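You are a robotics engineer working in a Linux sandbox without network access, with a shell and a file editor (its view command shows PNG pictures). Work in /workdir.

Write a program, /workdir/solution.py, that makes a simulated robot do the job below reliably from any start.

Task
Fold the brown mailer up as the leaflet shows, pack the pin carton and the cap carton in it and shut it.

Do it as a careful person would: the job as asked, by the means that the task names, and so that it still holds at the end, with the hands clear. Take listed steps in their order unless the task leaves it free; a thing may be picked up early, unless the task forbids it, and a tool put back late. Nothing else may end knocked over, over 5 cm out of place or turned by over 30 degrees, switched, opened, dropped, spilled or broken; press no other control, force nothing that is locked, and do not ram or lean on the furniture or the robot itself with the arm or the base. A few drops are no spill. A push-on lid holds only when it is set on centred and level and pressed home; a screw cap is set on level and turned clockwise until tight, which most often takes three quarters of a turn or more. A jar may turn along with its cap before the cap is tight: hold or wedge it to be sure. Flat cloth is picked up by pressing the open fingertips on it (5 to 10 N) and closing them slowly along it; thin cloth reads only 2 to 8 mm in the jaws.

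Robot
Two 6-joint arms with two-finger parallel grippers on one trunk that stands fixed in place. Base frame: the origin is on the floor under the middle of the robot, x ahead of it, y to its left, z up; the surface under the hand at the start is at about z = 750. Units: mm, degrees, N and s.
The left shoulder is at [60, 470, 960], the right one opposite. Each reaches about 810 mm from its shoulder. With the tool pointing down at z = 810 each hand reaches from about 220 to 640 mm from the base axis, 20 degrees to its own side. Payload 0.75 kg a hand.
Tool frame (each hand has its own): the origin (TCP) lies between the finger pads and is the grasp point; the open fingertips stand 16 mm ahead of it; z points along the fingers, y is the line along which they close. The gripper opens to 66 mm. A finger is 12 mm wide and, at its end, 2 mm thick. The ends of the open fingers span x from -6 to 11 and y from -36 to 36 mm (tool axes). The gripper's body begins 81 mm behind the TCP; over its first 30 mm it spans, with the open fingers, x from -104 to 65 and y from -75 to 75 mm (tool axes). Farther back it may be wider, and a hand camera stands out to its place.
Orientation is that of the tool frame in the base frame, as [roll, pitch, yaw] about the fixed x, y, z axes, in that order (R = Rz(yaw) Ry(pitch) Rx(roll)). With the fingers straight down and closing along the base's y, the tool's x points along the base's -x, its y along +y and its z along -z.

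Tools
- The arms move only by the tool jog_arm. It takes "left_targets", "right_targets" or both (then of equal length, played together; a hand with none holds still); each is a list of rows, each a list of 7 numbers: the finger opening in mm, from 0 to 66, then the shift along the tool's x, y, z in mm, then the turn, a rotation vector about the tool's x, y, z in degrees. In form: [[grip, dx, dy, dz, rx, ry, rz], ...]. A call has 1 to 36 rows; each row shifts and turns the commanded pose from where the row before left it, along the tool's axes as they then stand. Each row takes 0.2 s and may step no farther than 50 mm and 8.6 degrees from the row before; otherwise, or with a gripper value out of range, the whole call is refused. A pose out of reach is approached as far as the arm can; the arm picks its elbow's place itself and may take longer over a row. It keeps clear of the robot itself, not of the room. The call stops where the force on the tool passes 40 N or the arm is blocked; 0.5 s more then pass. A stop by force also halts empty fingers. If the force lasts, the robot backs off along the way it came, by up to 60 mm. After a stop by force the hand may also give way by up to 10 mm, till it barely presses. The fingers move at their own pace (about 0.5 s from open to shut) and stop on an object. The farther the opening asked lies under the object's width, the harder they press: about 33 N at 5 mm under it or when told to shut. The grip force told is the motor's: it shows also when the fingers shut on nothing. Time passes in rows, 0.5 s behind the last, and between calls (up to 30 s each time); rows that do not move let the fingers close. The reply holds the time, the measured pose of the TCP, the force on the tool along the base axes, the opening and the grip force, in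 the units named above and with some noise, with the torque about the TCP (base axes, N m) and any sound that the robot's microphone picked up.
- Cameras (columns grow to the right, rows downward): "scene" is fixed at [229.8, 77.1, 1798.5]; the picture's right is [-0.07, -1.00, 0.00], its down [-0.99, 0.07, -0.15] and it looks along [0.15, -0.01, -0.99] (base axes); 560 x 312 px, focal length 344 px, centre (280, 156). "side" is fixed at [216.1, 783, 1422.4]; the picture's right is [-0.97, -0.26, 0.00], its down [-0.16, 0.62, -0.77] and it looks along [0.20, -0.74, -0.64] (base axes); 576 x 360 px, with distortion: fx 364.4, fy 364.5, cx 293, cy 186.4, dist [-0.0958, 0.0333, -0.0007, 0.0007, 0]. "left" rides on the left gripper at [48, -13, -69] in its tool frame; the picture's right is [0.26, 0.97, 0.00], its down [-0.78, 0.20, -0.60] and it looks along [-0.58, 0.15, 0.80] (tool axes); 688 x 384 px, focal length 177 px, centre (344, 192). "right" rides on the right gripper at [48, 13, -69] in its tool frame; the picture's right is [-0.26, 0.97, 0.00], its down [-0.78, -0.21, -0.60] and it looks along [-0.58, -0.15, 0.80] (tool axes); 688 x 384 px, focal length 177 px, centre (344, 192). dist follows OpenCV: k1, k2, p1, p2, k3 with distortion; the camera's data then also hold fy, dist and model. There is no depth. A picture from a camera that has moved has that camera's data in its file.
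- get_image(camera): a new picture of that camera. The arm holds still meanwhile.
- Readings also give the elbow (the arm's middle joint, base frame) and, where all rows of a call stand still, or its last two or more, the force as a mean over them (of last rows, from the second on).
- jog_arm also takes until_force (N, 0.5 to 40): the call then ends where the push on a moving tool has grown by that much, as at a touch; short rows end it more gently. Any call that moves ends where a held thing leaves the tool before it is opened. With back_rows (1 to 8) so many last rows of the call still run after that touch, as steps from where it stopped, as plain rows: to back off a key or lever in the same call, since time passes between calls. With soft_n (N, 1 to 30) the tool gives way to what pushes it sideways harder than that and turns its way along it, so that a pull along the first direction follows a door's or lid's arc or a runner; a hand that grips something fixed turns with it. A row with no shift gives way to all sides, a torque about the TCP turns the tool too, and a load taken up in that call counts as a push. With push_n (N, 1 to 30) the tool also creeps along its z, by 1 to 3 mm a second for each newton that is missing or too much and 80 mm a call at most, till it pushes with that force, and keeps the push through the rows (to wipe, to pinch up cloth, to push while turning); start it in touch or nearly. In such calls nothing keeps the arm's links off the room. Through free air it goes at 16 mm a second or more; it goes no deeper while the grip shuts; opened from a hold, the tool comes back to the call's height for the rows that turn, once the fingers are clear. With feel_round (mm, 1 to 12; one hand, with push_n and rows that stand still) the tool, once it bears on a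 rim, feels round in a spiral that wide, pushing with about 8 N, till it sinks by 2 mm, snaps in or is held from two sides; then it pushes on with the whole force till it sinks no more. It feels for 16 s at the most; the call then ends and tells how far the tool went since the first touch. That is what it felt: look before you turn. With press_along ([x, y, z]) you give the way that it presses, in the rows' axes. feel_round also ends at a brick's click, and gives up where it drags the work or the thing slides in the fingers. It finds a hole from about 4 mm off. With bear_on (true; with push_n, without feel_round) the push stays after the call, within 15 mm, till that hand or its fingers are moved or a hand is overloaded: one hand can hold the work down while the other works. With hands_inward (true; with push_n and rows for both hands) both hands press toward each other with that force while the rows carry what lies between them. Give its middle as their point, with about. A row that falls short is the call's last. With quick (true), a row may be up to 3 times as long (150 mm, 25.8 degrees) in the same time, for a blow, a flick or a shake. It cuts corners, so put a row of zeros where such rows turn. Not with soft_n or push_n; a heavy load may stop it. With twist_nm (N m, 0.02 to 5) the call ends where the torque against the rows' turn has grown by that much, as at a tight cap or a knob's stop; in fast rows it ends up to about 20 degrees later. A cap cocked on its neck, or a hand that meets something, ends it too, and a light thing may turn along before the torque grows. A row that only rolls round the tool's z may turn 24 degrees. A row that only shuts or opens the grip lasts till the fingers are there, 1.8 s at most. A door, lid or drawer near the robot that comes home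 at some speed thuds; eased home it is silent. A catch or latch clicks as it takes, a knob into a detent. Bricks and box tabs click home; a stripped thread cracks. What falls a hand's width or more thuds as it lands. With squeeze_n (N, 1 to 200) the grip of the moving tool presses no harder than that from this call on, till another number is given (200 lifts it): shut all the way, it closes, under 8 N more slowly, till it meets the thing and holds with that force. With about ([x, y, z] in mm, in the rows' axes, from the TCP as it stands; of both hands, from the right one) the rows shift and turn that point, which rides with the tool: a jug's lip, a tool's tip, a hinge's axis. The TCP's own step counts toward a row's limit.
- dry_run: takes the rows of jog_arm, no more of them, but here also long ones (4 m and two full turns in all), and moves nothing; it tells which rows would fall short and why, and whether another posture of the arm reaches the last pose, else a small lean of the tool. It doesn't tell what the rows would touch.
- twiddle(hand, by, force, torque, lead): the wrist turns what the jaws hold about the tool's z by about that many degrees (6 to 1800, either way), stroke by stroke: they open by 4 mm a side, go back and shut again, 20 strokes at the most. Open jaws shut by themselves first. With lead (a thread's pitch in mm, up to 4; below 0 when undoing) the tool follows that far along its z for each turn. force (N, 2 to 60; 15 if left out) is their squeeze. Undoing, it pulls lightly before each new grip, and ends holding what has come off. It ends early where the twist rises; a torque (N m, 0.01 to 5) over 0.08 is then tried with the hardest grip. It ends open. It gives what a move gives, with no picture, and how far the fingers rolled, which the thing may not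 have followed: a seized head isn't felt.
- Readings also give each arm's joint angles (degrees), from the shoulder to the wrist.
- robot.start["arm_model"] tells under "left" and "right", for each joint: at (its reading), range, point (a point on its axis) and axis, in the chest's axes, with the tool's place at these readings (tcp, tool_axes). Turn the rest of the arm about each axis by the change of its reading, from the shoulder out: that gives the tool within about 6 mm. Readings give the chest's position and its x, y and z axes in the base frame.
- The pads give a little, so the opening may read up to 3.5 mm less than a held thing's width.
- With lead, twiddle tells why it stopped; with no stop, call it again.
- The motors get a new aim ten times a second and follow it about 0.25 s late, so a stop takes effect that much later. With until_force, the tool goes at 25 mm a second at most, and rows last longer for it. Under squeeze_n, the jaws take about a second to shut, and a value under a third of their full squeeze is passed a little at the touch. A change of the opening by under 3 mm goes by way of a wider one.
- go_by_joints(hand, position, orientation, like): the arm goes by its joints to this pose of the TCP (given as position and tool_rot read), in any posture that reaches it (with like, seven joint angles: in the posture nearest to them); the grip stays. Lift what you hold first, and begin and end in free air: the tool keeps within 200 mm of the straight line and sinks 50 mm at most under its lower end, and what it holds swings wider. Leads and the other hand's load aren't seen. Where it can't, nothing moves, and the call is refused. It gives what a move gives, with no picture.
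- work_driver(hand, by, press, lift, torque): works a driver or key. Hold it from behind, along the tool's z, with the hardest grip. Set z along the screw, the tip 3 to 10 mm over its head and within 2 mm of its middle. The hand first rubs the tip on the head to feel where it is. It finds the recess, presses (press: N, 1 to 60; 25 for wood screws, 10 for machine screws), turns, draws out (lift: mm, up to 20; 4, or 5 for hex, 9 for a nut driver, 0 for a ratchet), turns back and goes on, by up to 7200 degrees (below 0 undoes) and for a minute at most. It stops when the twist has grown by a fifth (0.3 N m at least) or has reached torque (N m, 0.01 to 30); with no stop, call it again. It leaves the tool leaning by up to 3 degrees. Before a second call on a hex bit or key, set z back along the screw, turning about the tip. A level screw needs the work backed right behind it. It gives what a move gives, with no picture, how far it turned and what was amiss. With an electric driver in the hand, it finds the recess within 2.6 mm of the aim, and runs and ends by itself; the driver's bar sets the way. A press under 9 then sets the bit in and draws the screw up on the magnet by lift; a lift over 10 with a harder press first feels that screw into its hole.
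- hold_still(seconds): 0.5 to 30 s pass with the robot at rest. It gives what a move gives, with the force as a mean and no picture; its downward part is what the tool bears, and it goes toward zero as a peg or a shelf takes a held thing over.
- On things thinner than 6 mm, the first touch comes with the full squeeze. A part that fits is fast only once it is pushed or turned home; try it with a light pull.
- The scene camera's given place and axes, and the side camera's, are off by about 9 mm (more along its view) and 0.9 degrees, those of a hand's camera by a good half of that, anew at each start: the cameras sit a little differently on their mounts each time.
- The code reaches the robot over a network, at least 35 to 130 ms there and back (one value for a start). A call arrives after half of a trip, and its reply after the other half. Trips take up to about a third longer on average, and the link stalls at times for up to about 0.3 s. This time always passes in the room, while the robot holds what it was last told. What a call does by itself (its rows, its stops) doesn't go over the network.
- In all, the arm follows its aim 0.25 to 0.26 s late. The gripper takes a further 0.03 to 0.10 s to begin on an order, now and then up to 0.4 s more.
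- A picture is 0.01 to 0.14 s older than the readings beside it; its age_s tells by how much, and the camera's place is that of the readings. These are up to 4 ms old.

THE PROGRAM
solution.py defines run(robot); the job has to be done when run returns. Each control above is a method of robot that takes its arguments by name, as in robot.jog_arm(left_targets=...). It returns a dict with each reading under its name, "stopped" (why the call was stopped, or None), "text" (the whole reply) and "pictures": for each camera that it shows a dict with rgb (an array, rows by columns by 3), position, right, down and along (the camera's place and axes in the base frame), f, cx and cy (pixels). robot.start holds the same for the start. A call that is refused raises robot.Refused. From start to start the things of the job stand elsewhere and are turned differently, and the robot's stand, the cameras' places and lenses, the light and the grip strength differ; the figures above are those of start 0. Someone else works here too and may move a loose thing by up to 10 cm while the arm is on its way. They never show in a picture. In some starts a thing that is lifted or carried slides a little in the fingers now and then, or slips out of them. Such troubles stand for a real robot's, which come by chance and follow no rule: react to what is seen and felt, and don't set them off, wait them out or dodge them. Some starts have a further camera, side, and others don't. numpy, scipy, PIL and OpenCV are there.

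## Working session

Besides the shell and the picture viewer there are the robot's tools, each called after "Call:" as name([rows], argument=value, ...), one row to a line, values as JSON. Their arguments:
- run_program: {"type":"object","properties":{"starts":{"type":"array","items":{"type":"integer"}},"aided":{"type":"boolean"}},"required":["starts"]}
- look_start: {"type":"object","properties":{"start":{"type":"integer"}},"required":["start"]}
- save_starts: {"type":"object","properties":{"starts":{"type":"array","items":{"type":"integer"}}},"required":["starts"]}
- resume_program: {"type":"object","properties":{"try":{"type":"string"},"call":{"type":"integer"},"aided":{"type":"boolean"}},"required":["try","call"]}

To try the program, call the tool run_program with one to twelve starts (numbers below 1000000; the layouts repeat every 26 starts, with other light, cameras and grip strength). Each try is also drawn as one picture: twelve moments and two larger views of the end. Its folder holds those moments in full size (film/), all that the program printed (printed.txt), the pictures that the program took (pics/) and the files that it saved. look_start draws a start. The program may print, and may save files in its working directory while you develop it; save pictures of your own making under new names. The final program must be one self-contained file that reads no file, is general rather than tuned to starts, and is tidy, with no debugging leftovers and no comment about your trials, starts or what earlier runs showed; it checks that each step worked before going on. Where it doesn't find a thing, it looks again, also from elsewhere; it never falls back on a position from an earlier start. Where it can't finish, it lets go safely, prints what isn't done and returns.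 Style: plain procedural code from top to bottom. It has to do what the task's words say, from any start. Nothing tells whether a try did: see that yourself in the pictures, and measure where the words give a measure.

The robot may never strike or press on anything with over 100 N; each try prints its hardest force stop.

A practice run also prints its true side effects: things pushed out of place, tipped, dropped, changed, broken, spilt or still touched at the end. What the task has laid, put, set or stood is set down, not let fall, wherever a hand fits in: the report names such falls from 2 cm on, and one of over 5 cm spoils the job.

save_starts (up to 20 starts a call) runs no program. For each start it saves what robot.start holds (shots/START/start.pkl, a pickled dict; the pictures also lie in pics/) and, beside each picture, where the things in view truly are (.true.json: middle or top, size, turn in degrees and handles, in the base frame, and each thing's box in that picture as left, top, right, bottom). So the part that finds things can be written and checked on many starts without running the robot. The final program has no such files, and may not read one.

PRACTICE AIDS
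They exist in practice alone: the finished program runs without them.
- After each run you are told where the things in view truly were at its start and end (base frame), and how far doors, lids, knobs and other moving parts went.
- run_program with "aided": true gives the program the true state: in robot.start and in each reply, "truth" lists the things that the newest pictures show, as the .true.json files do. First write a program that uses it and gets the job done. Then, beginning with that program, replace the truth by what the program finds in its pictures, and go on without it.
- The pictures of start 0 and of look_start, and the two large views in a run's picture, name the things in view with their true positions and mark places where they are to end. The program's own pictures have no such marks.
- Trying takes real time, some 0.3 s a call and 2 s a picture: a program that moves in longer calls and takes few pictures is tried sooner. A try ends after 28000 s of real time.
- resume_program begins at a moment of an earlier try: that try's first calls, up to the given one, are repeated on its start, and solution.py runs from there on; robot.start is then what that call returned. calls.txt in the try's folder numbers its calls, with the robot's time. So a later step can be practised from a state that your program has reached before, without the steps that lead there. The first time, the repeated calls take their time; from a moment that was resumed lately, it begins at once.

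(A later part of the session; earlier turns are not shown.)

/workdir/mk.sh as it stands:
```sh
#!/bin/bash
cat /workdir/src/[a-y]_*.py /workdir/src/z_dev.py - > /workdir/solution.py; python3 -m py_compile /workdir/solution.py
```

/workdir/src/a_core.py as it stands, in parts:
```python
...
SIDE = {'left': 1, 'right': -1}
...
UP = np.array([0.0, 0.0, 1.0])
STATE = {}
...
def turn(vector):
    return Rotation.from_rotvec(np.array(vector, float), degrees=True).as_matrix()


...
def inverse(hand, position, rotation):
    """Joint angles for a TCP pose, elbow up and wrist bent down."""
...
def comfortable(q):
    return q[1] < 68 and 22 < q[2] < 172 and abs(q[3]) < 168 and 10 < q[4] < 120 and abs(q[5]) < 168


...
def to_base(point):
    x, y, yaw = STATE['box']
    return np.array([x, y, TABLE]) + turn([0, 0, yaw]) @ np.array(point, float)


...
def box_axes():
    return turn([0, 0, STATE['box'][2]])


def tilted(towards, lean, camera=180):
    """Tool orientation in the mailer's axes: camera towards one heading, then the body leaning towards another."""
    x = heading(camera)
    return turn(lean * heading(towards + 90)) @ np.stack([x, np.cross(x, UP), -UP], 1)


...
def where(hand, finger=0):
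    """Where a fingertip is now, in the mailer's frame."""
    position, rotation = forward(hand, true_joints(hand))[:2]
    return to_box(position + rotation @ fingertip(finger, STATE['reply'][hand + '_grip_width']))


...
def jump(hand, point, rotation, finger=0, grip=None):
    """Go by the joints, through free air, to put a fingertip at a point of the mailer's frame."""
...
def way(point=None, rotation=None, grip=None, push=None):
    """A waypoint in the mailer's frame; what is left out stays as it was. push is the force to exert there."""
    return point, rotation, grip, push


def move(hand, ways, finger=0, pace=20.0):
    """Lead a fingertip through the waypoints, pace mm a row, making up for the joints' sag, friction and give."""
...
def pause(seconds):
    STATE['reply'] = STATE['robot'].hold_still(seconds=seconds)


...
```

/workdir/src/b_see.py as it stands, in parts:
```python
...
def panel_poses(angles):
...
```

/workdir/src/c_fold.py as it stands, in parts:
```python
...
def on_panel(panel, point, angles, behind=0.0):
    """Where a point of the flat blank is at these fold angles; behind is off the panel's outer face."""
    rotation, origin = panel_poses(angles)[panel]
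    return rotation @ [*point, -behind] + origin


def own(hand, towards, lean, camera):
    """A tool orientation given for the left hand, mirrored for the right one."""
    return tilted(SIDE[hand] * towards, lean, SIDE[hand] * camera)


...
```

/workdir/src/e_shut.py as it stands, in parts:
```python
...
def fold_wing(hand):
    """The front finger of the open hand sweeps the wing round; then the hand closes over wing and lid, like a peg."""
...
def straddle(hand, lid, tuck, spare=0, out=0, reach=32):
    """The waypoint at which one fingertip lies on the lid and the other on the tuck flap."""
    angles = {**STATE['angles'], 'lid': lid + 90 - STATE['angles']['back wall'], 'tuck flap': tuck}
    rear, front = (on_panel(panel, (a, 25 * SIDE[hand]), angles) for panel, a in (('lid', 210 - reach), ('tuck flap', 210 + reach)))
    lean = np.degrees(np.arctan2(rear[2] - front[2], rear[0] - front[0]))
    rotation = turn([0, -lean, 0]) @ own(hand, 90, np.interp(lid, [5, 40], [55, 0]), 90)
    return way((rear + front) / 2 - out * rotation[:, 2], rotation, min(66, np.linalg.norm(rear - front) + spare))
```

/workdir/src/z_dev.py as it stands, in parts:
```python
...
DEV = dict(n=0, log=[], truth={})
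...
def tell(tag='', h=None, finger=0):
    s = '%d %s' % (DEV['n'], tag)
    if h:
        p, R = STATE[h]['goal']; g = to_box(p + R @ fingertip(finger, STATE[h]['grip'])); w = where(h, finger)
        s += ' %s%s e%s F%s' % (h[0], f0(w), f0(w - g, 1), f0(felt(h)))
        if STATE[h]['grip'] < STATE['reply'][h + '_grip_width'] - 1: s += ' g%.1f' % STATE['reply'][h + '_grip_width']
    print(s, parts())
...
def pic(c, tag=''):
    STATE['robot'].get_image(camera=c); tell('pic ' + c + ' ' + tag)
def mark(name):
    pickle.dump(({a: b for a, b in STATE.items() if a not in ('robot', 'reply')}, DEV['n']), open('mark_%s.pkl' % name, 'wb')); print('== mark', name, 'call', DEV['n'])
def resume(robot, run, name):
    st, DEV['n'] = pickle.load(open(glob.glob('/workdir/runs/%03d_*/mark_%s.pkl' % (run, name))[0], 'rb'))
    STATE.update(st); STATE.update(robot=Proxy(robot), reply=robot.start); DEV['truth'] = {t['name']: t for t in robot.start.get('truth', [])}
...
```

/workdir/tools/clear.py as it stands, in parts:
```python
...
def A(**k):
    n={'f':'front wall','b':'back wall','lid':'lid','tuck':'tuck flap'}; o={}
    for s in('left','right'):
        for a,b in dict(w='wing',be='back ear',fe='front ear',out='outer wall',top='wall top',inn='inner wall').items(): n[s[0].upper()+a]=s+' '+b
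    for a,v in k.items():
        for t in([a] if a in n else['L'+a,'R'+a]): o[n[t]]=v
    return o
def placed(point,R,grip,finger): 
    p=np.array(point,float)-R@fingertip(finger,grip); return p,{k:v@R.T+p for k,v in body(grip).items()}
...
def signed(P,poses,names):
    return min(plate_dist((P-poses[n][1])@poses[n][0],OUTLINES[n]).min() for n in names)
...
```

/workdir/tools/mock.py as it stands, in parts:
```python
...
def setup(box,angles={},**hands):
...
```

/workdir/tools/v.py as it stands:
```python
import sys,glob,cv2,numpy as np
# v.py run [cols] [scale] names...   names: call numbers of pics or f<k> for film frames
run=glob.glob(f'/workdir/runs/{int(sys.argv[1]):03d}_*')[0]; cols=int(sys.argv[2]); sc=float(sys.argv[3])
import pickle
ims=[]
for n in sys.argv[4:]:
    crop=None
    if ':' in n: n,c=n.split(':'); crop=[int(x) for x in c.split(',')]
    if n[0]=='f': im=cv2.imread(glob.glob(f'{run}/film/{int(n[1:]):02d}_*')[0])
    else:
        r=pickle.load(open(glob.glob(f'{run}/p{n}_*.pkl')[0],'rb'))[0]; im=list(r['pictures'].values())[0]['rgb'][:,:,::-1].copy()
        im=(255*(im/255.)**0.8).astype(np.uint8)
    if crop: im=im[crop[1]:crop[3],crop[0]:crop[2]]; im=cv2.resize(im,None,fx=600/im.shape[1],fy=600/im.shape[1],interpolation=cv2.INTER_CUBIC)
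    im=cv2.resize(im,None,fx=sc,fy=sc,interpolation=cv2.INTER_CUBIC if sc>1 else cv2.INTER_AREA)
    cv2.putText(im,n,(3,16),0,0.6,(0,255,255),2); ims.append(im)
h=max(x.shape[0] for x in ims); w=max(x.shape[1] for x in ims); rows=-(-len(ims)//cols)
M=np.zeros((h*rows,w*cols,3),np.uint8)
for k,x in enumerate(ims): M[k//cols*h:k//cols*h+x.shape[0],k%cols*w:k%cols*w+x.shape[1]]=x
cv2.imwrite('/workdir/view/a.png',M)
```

Call:
resume_program(try="056_start5", call=294, aided=true)

```text
start 5: the program ran to its end; ended at 1127 s after 55 calls; force stops 0; side effects: none; picture: runs/058_start5/film.png
truly, at the start (base frame, mm): brown mailer middle [347.0, 13.0, 751.0], turned -97.0 degrees; pin carton middle [307.0, 330.0, 758.0], turned -135.0 degrees; brown mailer inside top [351.0, 13.0, 753.0], turned -97.0 degrees; cap carton middle [402.0, -326.0, 759.0], turned 80.0 degrees; brown mailer right inner wall middle [324.0, -168.0, 751.0], turned to -0.0 degrees (shut 90.0, open 0.0); brown mailer right wall top middle [328.0, -136.0, 751.0], turned to -0.0 degrees (shut 90.0, open 0.0); brown mailer left outer wall middle [363.0, 130.0, 751.0], turned to -0.0 degrees (shut 90.0, open 0.0); brown mailer right back ear middle [412.0, -103.0, 751.0], turned to 0.0 degrees (shut 90.0, open 0.0); brown mailer left front ear middle [282.0, 130.0, 751.0], turned to -0.0 degrees (shut 90.0, open 0.0); brown mailer right outer wall middle [332.0, -104.0, 751.0], turned to -0.0 degrees (shut 90.0, open 0.0); brown mailer left wall top middle [367.0, 163.0, 751.0], turned to -0.0 degrees (shut 90.0, open 0.0); brown mailer left inner wall middle [371.0, 195.0, 751.0], turned to -0.0 degrees (shut 90.0, open 0.0); brown mailer left back ear middle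 [440.0, 110.0, 751.0], turned to 0.0 degrees (shut 90.0, open 0.0); brown mailer right lid wing middle [494.0, -105.0, 751.0], turned to 0.0 degrees (shut 90.0, open 0.0); brown mailer front wall middle [267.0, 24.0, 751.0], turned to 0.0 degrees (shut 90.0, open 0.0); brown mailer right front ear middle [255.0, -83.0, 751.0], turned to -0.0 degrees (shut 90.0, open 0.0)
truly, at the end (base frame, mm): brown mailer middle [324.0, 6.0, 751.0], turned -98.0 degrees; pin carton middle [337.0, 51.0, 761.0], turned 169.0 degrees; brown mailer inside top [328.0, 5.0, 753.0], turned -98.0 degrees; cap carton middle [332.0, -24.0, 762.0], turned 171.0 degrees; brown mailer tuck flap middle [336.0, 4.0, 918.0], turned to 61.9 degrees (shut 90.0, open 0.0); brown mailer lid middle [367.0, 0.0, 860.0], turned to 6.3 degrees (shut 90.0, open 0.0); brown mailer right lid wing middle [335.0, -74.0, 857.0], turned to 90.1 degrees (shut 90.0, open 0.0); brown mailer left lid wing middle [357.0, 80.0, 857.0], turned to 86.4 degrees (shut 90.0, open 0.0); brown mailer right wall top middle [311.0, -78.0, 811.0], turned to 73.1 degrees (shut 90.0, open 0.0); brown mailer left wall top middle [336.0, 90.0, 811.0], turned to 81.0 degrees (shut 90.0, open 0.0); brown mailer back wall middle [374.0, -1.0, 781.0], turned to 91.2 degrees (shut 90.0, open 0.0); brown mailer right inner wall middle [312.0, -75.0, 784.0], turned to 105.9 degrees (shut 90.0, open 0.0); brown mailer front wall middle [272.0, 13.0, 781.0], turned to 87.7 degrees (shut 90.0, open 0.0); brown mailer right outer wall middle [311.0, -82.0, 781.0], turned to 89.8 degrees (shut 90.0, open 0.0); brown mailer right back ear middle [339.0, -82.0, 779.0], turned to 89.5 degrees (shut 90.0, open 0.0); brown mailer left inner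 wall middle [335.0, 86.0, 783.0], turned to 98.2 degrees (shut 90.0, open 0.0)
truly, parts that move: brown mailer right inner wall turns from 90 (shut) to 0 (open) degrees: -0 at the start, -0 to 107.2 on the way, 105.9 at the end; brown mailer right wall top turns from 90 (shut) to 0 (open) degrees: -0 at the start, -0 to 73.4 on the way, 73.1 at the end; brown mailer left outer wall turns from 90 (shut) to 0 (open) degrees: -0 at the start, -0 to 90.4 on the way, 89.6 at the end; brown mailer right back ear turns from 90 (shut) to 0 (open) degrees: 0 at the start, 0 to 90 on the way, 89.5 at the end; brown mailer left front ear turns from 90 (shut) to 0 (open) degrees: -0 at the start, -0 to -0 on the way, -0 at the end; brown mailer right outer wall turns from 90 (shut) to 0 (open) degrees: -0 at the start, -0 to 90.4 on the way, 89.8 at the end; brown mailer left wall top turns from 90 (shut) to 0 (open) degrees: -0 at the start, -0 to 81.9 on the way, 81 at the end; brown mailer left inner wall turns from 90 (shut) to 0 (open) degrees: -0 at the start, -0 to 99.1 on the way, 98.2 at the end
 y0] Llidw=86 Ltop=82 Rlidw=13 Rtop=73 b=88 f=88 tuck=72
323 forward r(18 -106 111) e(7.7 -4.5 -1.5) F(3 -1 -1) [-2 1 1 y1] Llidw=86 Ltop=82 Rlidw=48 Rtop=73 b=91 f=88
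324 90 r(10 -78 109) e(2.1 -3.5 -2.5) F(0 -1 -1) [-2 2 1 y1] Llidw=86 Ltop=82 Rlidw=93 Rtop=73 f=88 lid=3
325 round r(26 -49 109) e(-1.7 -1.5 -2.7) F(-2 -2 0) [-2 2 1 y1] Llidw=86 Ltop=82 Rlidw=138 Rtop=73 f=88 lid=-2 tuck=72
326 peg r(39 -48 111) e(0.6 -0.6 -1.2) F(-2 -1 -0) [-1 2 2 y1] Llidw=86 Ltop=82 Rlidw=152 Rtop=73 f=88 tuck=72
328 wing r(17 -201 111) e(0.8 -0.8 -1.4) F(2 1 -1) [-1 2 1 y1] Llidw=86 Ltop=82 Rlidw=90 Rtop=73 b=89 f=88 tuck=72
== mark wings call 330
332 round r(44 -27 147) e(-0.3 -1.7 -2.7) F(0 0 0) [-2 0 1 y0] Llidw=86 Ltop=81 Rlidw=90 Rtop=73 b=89 f=88 tuck=72
333 0 80 r(40 -27 148) e(1.1 -2.3 0.5) F(-2 -1 1) [-3 0 1 y0] Llidw=86 Ltop=81 Rlidw=90 Rtop=73 b=89 f=88 lid=4 tuck=80
334 10 98 r(27 -26 141) e(2.7 -0.7 2.1) F(2 1 0) [-3 0 1 y0] Llidw=86 Ltop=81 Rlidw=90 Rtop=73 b=90 f=88 lid=8 tuck=100
335 20 110 r(15 -25 136) e(2.3 -0.1 4.8) F(1 3 1) [-13 -1 1 y-1] Llidw=86 Ltop=81 Rlidw=90 Rtop=73 b=91 f=88 lid=7 tuck=118
336 40 110 r(-3 -26 121) e(5.6 -0.7 5.8) F(-0 -0 2) [-23 0 1 y-3] Llidw=86 Ltop=81 Rlidw=90 Rtop=73 b=91 f=88 lid=12 tuck=132
337 55 110 r(-14 -25 104) e(5.5 -0.1 8.5) F(1 -2 2) g41.3 [-37 0 1 y-1] Llidw=86 Ltop=81 Rlidw=90 Rtop=73 b=91 f=88 lid=12 tuck=125
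338 lost r(-18 -28 82) e(7.2 -2.7 8.3) F(0 -1 1) [-55 2 1 y-3] Llidw=86 Ltop=81 Rlidw=90 Rtop=73 b=91 f=88 lid=14 tuck=85
341 70 110 r(-23 -25 76) e(2.5 -0.1 2.5) F(1 2 2) [-55 2 1 y-3] Llidw=86 Ltop=81 Rlidw=90 Rtop=73 b=91 f=88 lid=24 tuck=85
342 pic side  [-55 2 1 y-3] Llidw=86 Ltop=81 Rlidw=90 Rtop=73 b=91 f=88 lid=24 tuck=85
== mark in call 342
343 open r(-7 -13 81) e(3.7 -2.6 1.2) F(0 -0 0) [-57 4 1 y-4] Llidw=86 Ltop=81 Rlidw=90 Rtop=73 b=91 f=88 lid=11 tuck=80
344 81 r(-9 -13 75) e(4.4 -3.3 3.9) F(-1 -4 -0) [-60 4 1 y-5] Llidw=86 Ltop=81 Rlidw=90 Rtop=73 b=91 f=88 lid=10 tuck=78
345 90 r(-8 -12 69) e(6.4 -2.0 8.0) F(-2 -5 7) [-61 4 1 y-5] Llidw=86 Ltop=81 Rlidw=90 Rtop=73 b=91 f=88 lid=5 tuck=88
346 held r(-8 -12 69) e(6.4 -1.9 8.0) F(2 -1 9) [-61 4 1 y-5] Llidw=86 Ltop=81 Rlidw=90 Rtop=73 b=91 f=88 lid=5 tuck=88
347 lift r(-8 -11 89) e(-0.4 0.5 -0.5) F(3 4 -0) [-62 4 1 y-5] Llidw=86 Ltop=81 Rlidw=90 Rtop=73 b=91 f=88 lid=5 tuck=70
348 end [-62 4 1 y-5] Llidw=86 Ltop=81 Rlidw=90 Rtop=73 b=91 f=88 lid=6 tuck=62
349 pic side  [-62 4 1 y-5] Llidw=86 Ltop=81 Rlidw=90 Rtop=73 b=91 f=88 lid=6 tuck=62
```

```bash
cd /workdir; head -16 runs/058_start5/printed.txt
```

```text
298 press r(-5 -86 40) e(-0.6 -0.5 -0.5) F(5 3 15) g8.4 [-3 -1 1 y0] Ltop=82 Rlidw=14 Rtop=73 b=83 f=88
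301 pinch l(71 55 193) e(-1.2 0.4 -0.7) F(2 -1 -0) g1.7 [-3 -1 1 y0] Ltop=82 Rlidw=14 Rtop=73 b=83 f=88
302 60 l(40 55 180) e(-2.8 -0.1 -0.1) F(-0 2 1) g1.8 [-2 -1 1 y-1] Ltop=82 Rlidw=14 Rtop=73 b=83 f=88 lid=3 tuck=57
303 125 l(39 55 145) e(-1.5 -0.3 0.2) F(-1 1 1) g1.7 [-2 -1 1 y-1] Ltop=82 Rlidw=14 Rtop=73 b=83 f=88 lid=2 tuck=123
305 tuck l(2 179 186) e(0.8 0.1 -1.1) F(1 -0 -2) [-2 -1 1 y-1] Ltop=82 Rlidw=14 Rtop=73 b=83 f=88 lid=1 tuck=72
308 forward l(16 108 112) e(6.4 5.7 0.3) F(4 1 -1) [-2 -1 1 y-1] Llidw=42 Ltop=82 Rlidw=14 Rtop=73 b=91 f=88
309 90 l(9 79 112) e(1.1 3.7 -0.3) F(0 1 -0) [-2 -1 1 y-1] Llidw=88 Ltop=82 Rlidw=14 Rtop=73 f=88 lid=2
310 round l(27 49 111) e(-0.8 1.8 -0.8) F(-1 1 0) [-2 -1 1 y-1] Llidw=137 Ltop=82 Rlidw=14 Rtop=73 f=88 lid=-3 tuck=72
311 peg l(35 48 111) e(-2.7 1.1 -1.1) F(-1 2 1) g21.9 [-2 -1 1 y-1] Llidw=147 Ltop=82 Rlidw=14 Rtop=73 f=88 tuck=72
313 wing l(16 200 111) e(-0.3 0.4 -0.8) F(0 -0 -0) [-2 -1 1 y-2] Llidw=87 Ltop=82 Rlidw=13 Rtop=73 b=88 f=88 tuck=72
319 press l(-6 85 42) e(-1.6 0.3 1.1) F(5 -1 15) g8.4 [-2 1 1 y0] Llidw=86 Ltop=82 Rlidw=13 Rtop=73 b=88 f=88 tuck=72
323 forward r(18 -106 111) e(7.7 -4.5 -1.5) F(3 -1 -1) [-2 1 1 y1] Llidw=86 Ltop=82 Rlidw=48 Rtop=73 b=91 f=88
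324 90 r(10 -78 109) e(2.1 -3.5 -2.5) F(0 -1 -1) [-2 2 1 y1] Llidw=86 Ltop=82 Rlidw=93 Rtop=73 f=88 lid=3
325 round r(26 -49 109) e(-1.7 -1.5 -2.7) F(-2 -2 0) [-2 2 1 y1] Llidw=86 Ltop=82 Rlidw=138 Rtop=73 f=88 lid=-2 tuck=72
326 peg r(39 -48 111) e(0.6 -0.6 -1.2) F(-2 -1 -0) [-1 2 2 y1] Llidw=86 Ltop=82 Rlidw=152 Rtop=73 f=88 tuck=72
328 wing r(17 -201 111) e(0.8 -0.8 -1.4) F(2 1 -1) [-1 2 1 y1] Llidw=86 Ltop=82 Rlidw=90 Rtop=73 b=89 f=88 tuck=72
```

```bash
cd /workdir
python3 tools/mock.py <<'E'
setup((383,0,0),A(f=88,b=88,fe=90,be=90,out=90,top=80,inn=100,w=88,tuck=72))
def Rpts(l,t,b,red=0):
    p,R,g,_=straddle('right',l,t); p=p+[0,b+25,0]
    return np.vstack(list(placed(p,turn([0,red,0])@R,g,0)[1].values()))
Ts=[cKDTree(np.vstack([Rpts(55,112,b),Rpts(70,112,b,8)])) for b in (0,-25)]
out=[]
for tow in (105,112,120):
  for lean in (58,66,74,82):
    for cam in (180,195,210,240,270,300,90,120,150):
      for tip in ((-56,10,35),):
        R=tilted(tow,lean,cam); p,B=placed(tip,R,0,0); q=inverse('left',to_base(p),R)
        if not comfortable(q) or q[4]<18: continue
        P=np.vstack([v for k,v in B.items() if k[0]!='t'])
        W=P+[383,0,0]; keep=np.hypot(np.maximum(W[:,0]-180,0),np.maximum(W[:,2]-105,0)).min()
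        box=min(signed(P,panel_poses({**STATE['angles'],**A(lid=l,tuck=110)}),['front wall','left outer wall','left wing','tuck flap']) for l in (30,55))
        d=[T.query(P)[0].min() for T in Ts]
        out.append((min(keep-25,P[:,2].min(),box*4,d[0]),tow,lean,cam,'keep %d table %d box %d other %d %d'%(keep,P[:,2].min(),box,*d),q[3:]))
for o in sorted(out,key=lambda o:-o[0])[:8]: print(o)
E
```

```text
(np.float64(0.0), 105, 58, 180, 'keep 60 table 15 box 0 other 2 2', array([-144.,   34.,   87.]))
(np.float64(0.0), 105, 58, 195, 'keep 60 table 17 box 0 other 2 1', array([-144.,   35.,   72.]))
(np.float64(0.0), 105, 58, 210, 'keep 59 table 14 box 0 other 8 8', array([-144.,   35.,   57.]))
(np.float64(0.0), 105, 58, 240, 'keep 50 table 11 box 0 other 15 17', array([-144.,   35.,   27.]))
(np.float64(0.0), 105, 58, 120, 'keep 45 table 26 box 0 other 0 0', array([-144.,   34.,  147.]))
(np.float64(0.0), 105, 58, 150, 'keep 62 table 24 box 0 other 4 11', array([-144.,   34.,  117.]))
(np.float64(0.0), 105, 66, 195, 'keep 59 table 1 box 0 other 7 7', array([-149.,   47.,   78.]))
(np.float64(0.0), 105, 66, 120, 'keep 43 table 10 box 0 other 0 0', array([-150.,   47.,  153.]))
```

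```bash
cd /workdir; cat >> src/e_shut.py <<'E'


def pin_ridge(hand):
    """Square the box against both open fingertips, then press them on top of its side wall, clear of the wing's way."""
    side = SIDE[hand]
    rotation = own(hand, 90, 70, 90)
    jump(hand, (-8, side * 170, 95), rotation, grip=56)
    move(hand, [way((-8, side * 104, 44))], pace=20)
    move(hand, [way((-8, side * 85, 44))], pace=3); tell('squared', hand)
    STATE['box'][:2] = to_base([0, where(hand)[1] - side * 90.5, 0])[:2]
    move(hand, [way((-8, side * 99, 48)), way((-8, side * 97, 78)), way((-8, side * 84.5, 76))], pace=6); tell('above', hand)
    move(hand, [way((-8, side * 84.5, 67.5)), way(push=-10 * UP)], pace=2); tell('ridge', hand)
E
./mk.sh <<'E'
def trial(robot):
    resume(robot,58,'wings')
    DEV['hide']=('ear','outer','inner','top')
    STATE['angles']['back wall']=89
    pin_ridge('left'); mark('ridge')
    h='right'
    p,R,g,_=straddle(h,-1,72,20,110)
    jump(h,p,R,grip=g); move(h,[straddle(h,-1,72,20)],pace=15); tell('round',h)
    for l,t in ((4,80),(14,94),(25,104),(40,108),(52,110),(61,110),(70,110)):
        move(h,[straddle(h,l,t)],pace=5); tell('%d %d'%(l,t),h)
    pic('side'); mark('in')
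    fin=1 if (box_axes().T@STATE[h]['goal'][1])[0,1]>0 else -1
    def at(l,lean,g,push=None): return way(on_panel('lid',(178,-10),{**STATE['angles'],'lid':l+1}),turn([0,-lean,0])@own(h,90,0,90),g,push)
    move(h,[at(74,12,56)],fin,pace=4); tell('open',h,fin)
    move(h,[at(82,0,66)],fin,pace=4); tell('81',h,fin)
    move(h,[at(90,-5,66,-6*UP)],fin,pace=3); tell('90',h,fin)
    pause(8); tell('held',h,fin)
    move(h,[way(push=np.zeros(3)),way(where(h,fin)+20*UP)],fin,pace=2); tell('lift',h,fin)
    move(h,[way(where(h,fin)+120*UP)],fin); tell('end'); pic('side')
E
```

```text
(no output)
```

Call:
resume_program(try="058_start5", call=330, aided=true)

```text
start 5: the program ran to its end; ended at 1143 s after 24 calls; force stops 0; side effects: none; picture: runs/059_start5/film.png
truly, at the start (base frame, mm): brown mailer middle [347.0, 13.0, 751.0], turned -97.0 degrees; pin carton middle [307.0, 330.0, 758.0], turned -135.0 degrees; brown mailer inside top [351.0, 13.0, 753.0], turned -97.0 degrees; cap carton middle [402.0, -326.0, 759.0], turned 80.0 degrees; brown mailer right inner wall middle [324.0, -168.0, 751.0], turned to -0.0 degrees (shut 90.0, open 0.0); brown mailer right wall top middle [328.0, -136.0, 751.0], turned to -0.0 degrees (shut 90.0, open 0.0); brown mailer left outer wall middle [363.0, 130.0, 751.0], turned to -0.0 degrees (shut 90.0, open 0.0); brown mailer right back ear middle [412.0, -103.0, 751.0], turned to 0.0 degrees (shut 90.0, open 0.0); brown mailer left front ear middle [282.0, 130.0, 751.0], turned to -0.0 degrees (shut 90.0, open 0.0); brown mailer right outer wall middle [332.0, -104.0, 751.0], turned to -0.0 degrees (shut 90.0, open 0.0); brown mailer left wall top middle [367.0, 163.0, 751.0], turned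 to -0.0 degrees (shut 90.0, open 0.0); brown mailer left inner wall middle [371.0, 195.0, 751.0], turned to -0.0 degrees (shut 90.0, open 0.0); brown mailer left back ear middle [440.0, 110.0, 751.0], turned to 0.0 degrees (shut 90.0, open 0.0); brown mailer right lid wing middle [494.0, -105.0, 751.0], turned to 0.0 degrees (shut 90.0, open 0.0); brown mailer front wall middle [267.0, 24.0, 751.0], turned to 0.0 degrees (shut 90.0, open 0.0); brown mailer right front ear middle [255.0, -83.0, 751.0], turned to -0.0 degrees (shut 90.0, open 0.0)
truly, at the end (base frame, mm): brown mailer middle [379.0, -3.0, 751.0], turned -95.0 degrees; pin carton middle [391.0, 41.0, 761.0], turned 172.0 degrees; brown mailer inside top [383.0, -3.0, 753.0], turned -95.0 degrees; cap carton middle [386.0, -33.0, 762.0], turned 176.0 degrees; brown mailer left wall top middle [386.0, 82.0, 811.0], turned to 81.1 degrees (shut 90.0, open 0.0); brown mailer left outer wall middle [386.0, 85.0, 781.0], turned to 89.6 degrees (shut 90.0, open 0.0); brown mailer left inner wall middle [386.0, 78.0, 783.0], turned to 98.1 degrees (shut 90.0, open 0.0); brown mailer left lid wing middle [387.0, 74.0, 787.0], turned to 89.0 degrees (shut 90.0, open 0.0); brown mailer lid middle [380.0, -3.0, 808.0], turned to 91.4 degrees (shut 90.0, open 0.0); brown mailer tuck flap middle [331.0, 1.0, 780.0], turned to 88.1 degrees (shut 90.0, open 0.0); brown mailer front wall middle [327.0, 1.0, 781.0], turned to 87.0 degrees (shut 90.0, open 0.0); brown mailer back wall middle [430.0, -7.0, 781.0], turned to 91.3 degrees (shut 90.0, open 0.0); brown mailer right wall top middle [373.0, -88.0, 811.0], turned to 73.1 degrees (shut 90.0, open 0.0); brown mailer right lid wing middle [374.0, -80.0, 787.0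], turned to 89.9 degrees (shut 90.0, open 0.0); brown mailer right inner wall middle [373.0, -84.0, 784.0], turned to 105.9 degrees (shut 90.0, open 0.0); brown mailer right front ear middle [342.0, -86.0, 781.0], turned to 89.5 degrees (shut 90.0, open 0.0)
truly, parts that move: brown mailer right inner wall turns from 90 (shut) to 0 (open) degrees: -0 at the start, -0 to 107.2 on the way, 105.9 at the end; brown mailer right wall top turns from 90 (shut) to 0 (open) degrees: -0 at the start, -0 to 73.4 on the way, 73.1 at the end; brown mailer left outer wall turns from 90 (shut) to 0 (open) degrees: -0 at the start, -0 to 90.4 on the way, 89.6 at the end; brown mailer right back ear turns from 90 (shut) to 0 (open) degrees: 0 at the start, 0 to 90 on the way, 89.5 at the end; brown mailer left front ear turns from 90 (shut) to 0 (open) degrees: -0 at the start, -0 to -0 on the way, -0 at the end; brown mailer right outer wall turns from 90 (shut) to 0 (open) degrees: -0 at the start, -0 to 90.4 on the way, 89.8 at the end; brown mailer left wall top turns from 90 (shut) to 0 (open) degrees: -0 at the start, -0 to 81.9 on the way, 81.1 at the end; brown mailer left inner wall turns from 90 (shut) to 0 (open) degrees: -0 at the start, -0 to 98.7 on the way, 98.1 at the end
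333 squared l(-8 88 43) e(0.2 3.3 -0.8) F(-1 2 -0) [-2 -3 1 y0] Llidw=87 Rlidw=90 b=89 f=88
334 above l(-10 86 74) e(-2.4 1.2 -1.6) F(-1 -0 1) [-2 -1 1 y0] Llidw=87 Rlidw=90 b=89 f=88 tuck=72
335 ridge l(-10 86 66) e(-2.4 1.8 -1.7) F(-0 1 12) [-2 -1 1 y0] Llidw=87 Rlidw=90 b=89 f=88 tuck=72
== mark ridge call 335
337 round r(40 -28 147) e(-0.1 -3.0 -2.6) F(-2 -2 -0) [-2 -1 1 y0] Llidw=87 Rlidw=90 b=89 f=88 lid=2 tuck=72
338 4 80 r(34 -27 145) e(2.6 -1.7 -0.7) F(2 -0 1) [-2 -1 1 y0] Llidw=87 Rlidw=90 b=90 f=88 lid=7 tuck=83
339 14 94 r(22 -26 140) e(4.2 -1.3 2.7) F(3 2 1) [-2 -1 1 y0] Llidw=87 Rlidw=90 b=91 f=88 lid=10 tuck=98
340 25 104 r(11 -27 131) e(5.9 -1.7 4.7) F(2 1 2) [-2 -1 1 y0] Llidw=87 Rlidw=90 b=91 f=88 lid=19 tuck=110
341 40 108 r(-5 -28 116) e(4.9 -2.5 4.2) F(1 1 2) [-4 -1 1 y-1] Llidw=88 Rlidw=90 b=91 f=88 lid=31 tuck=115
342 lost r(-15 -25 102) e(3.1 -0.3 5.2) F(-1 -0 2) [-5 -1 1 y-1] Llidw=88 Rlidw=90 f=88 lid=43 tuck=117
344 52 110 r(-16 -25 103) e(2.9 -0.3 5.5) F(-1 -2 1) [-5 -1 1 y-1] Llidw=88 Rlidw=90 f=88 lid=43 tuck=117
345 61 110 r(-23 -24 89) e(0.1 1.3 3.8) F(-0 -1 2) [-5 -1 1 y-1] Llidw=88 Rlidw=90 f=88 lid=55 tuck=116
346 70 110 r(-28 -23 76) e(-1.9 1.5 2.7) F(-1 -1 0) [-5 -1 1 y-1] Llidw=88 Rlidw=90 f=88 lid=65 tuck=114
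347 pic side  [-5 -1 1 y-1] Llidw=88 Rlidw=90 f=88 lid=65 tuck=114
== mark in call 347
348 open r(-6 -13 84) e(6.6 -3.2 4.3) F(1 -3 1) [-5 0 1 y-1] Llidw=88 Rlidw=90 b=91 f=87 lid=66 tuck=103
349 81 r(-8 -12 75) e(6.2 -1.8 4.2) F(2 1 1) [-6 0 1 y-1] Llidw=89 Rlidw=90 f=87 lid=75 tuck=100
350 90 r(-13 -13 59) e(2.1 -3.4 -2.8) F(-1 -3 2) [-7 0 1 y-2] Llidw=89 Rlidw=90 f=87 lid=91 tuck=88
351 held r(-14 -14 58) e(0.6 -3.6 -3.0) F(-1 -3 2) [-7 0 1 y-2] Llidw=89 Rlidw=90 f=87 lid=91 tuck=88
352 lift r(-15 -16 76) e(-0.5 -2.4 -2.3) F(-0 -2 -0) [-7 0 1 y-2] Llidw=89 Rlidw=90 f=87 lid=91 tuck=88
353 end [-7 0 1 y-2] Llidw=89 Rlidw=90 b=91 f=87 lid=91 tuck=88
354 pic side  [-7 0 1 y-2] Llidw=89 Rlidw=90 b=91 f=87 lid=91 tuck=88
```

```bash
cd /workdir; cp solution.py /tmp/sol059.py
python3 tools/v.py 59 2 1.3 347:200,100,520,300 354:200,100,520,300; grep -n heard runs/059_start5/printed.txt
```

```text
(no output)
```

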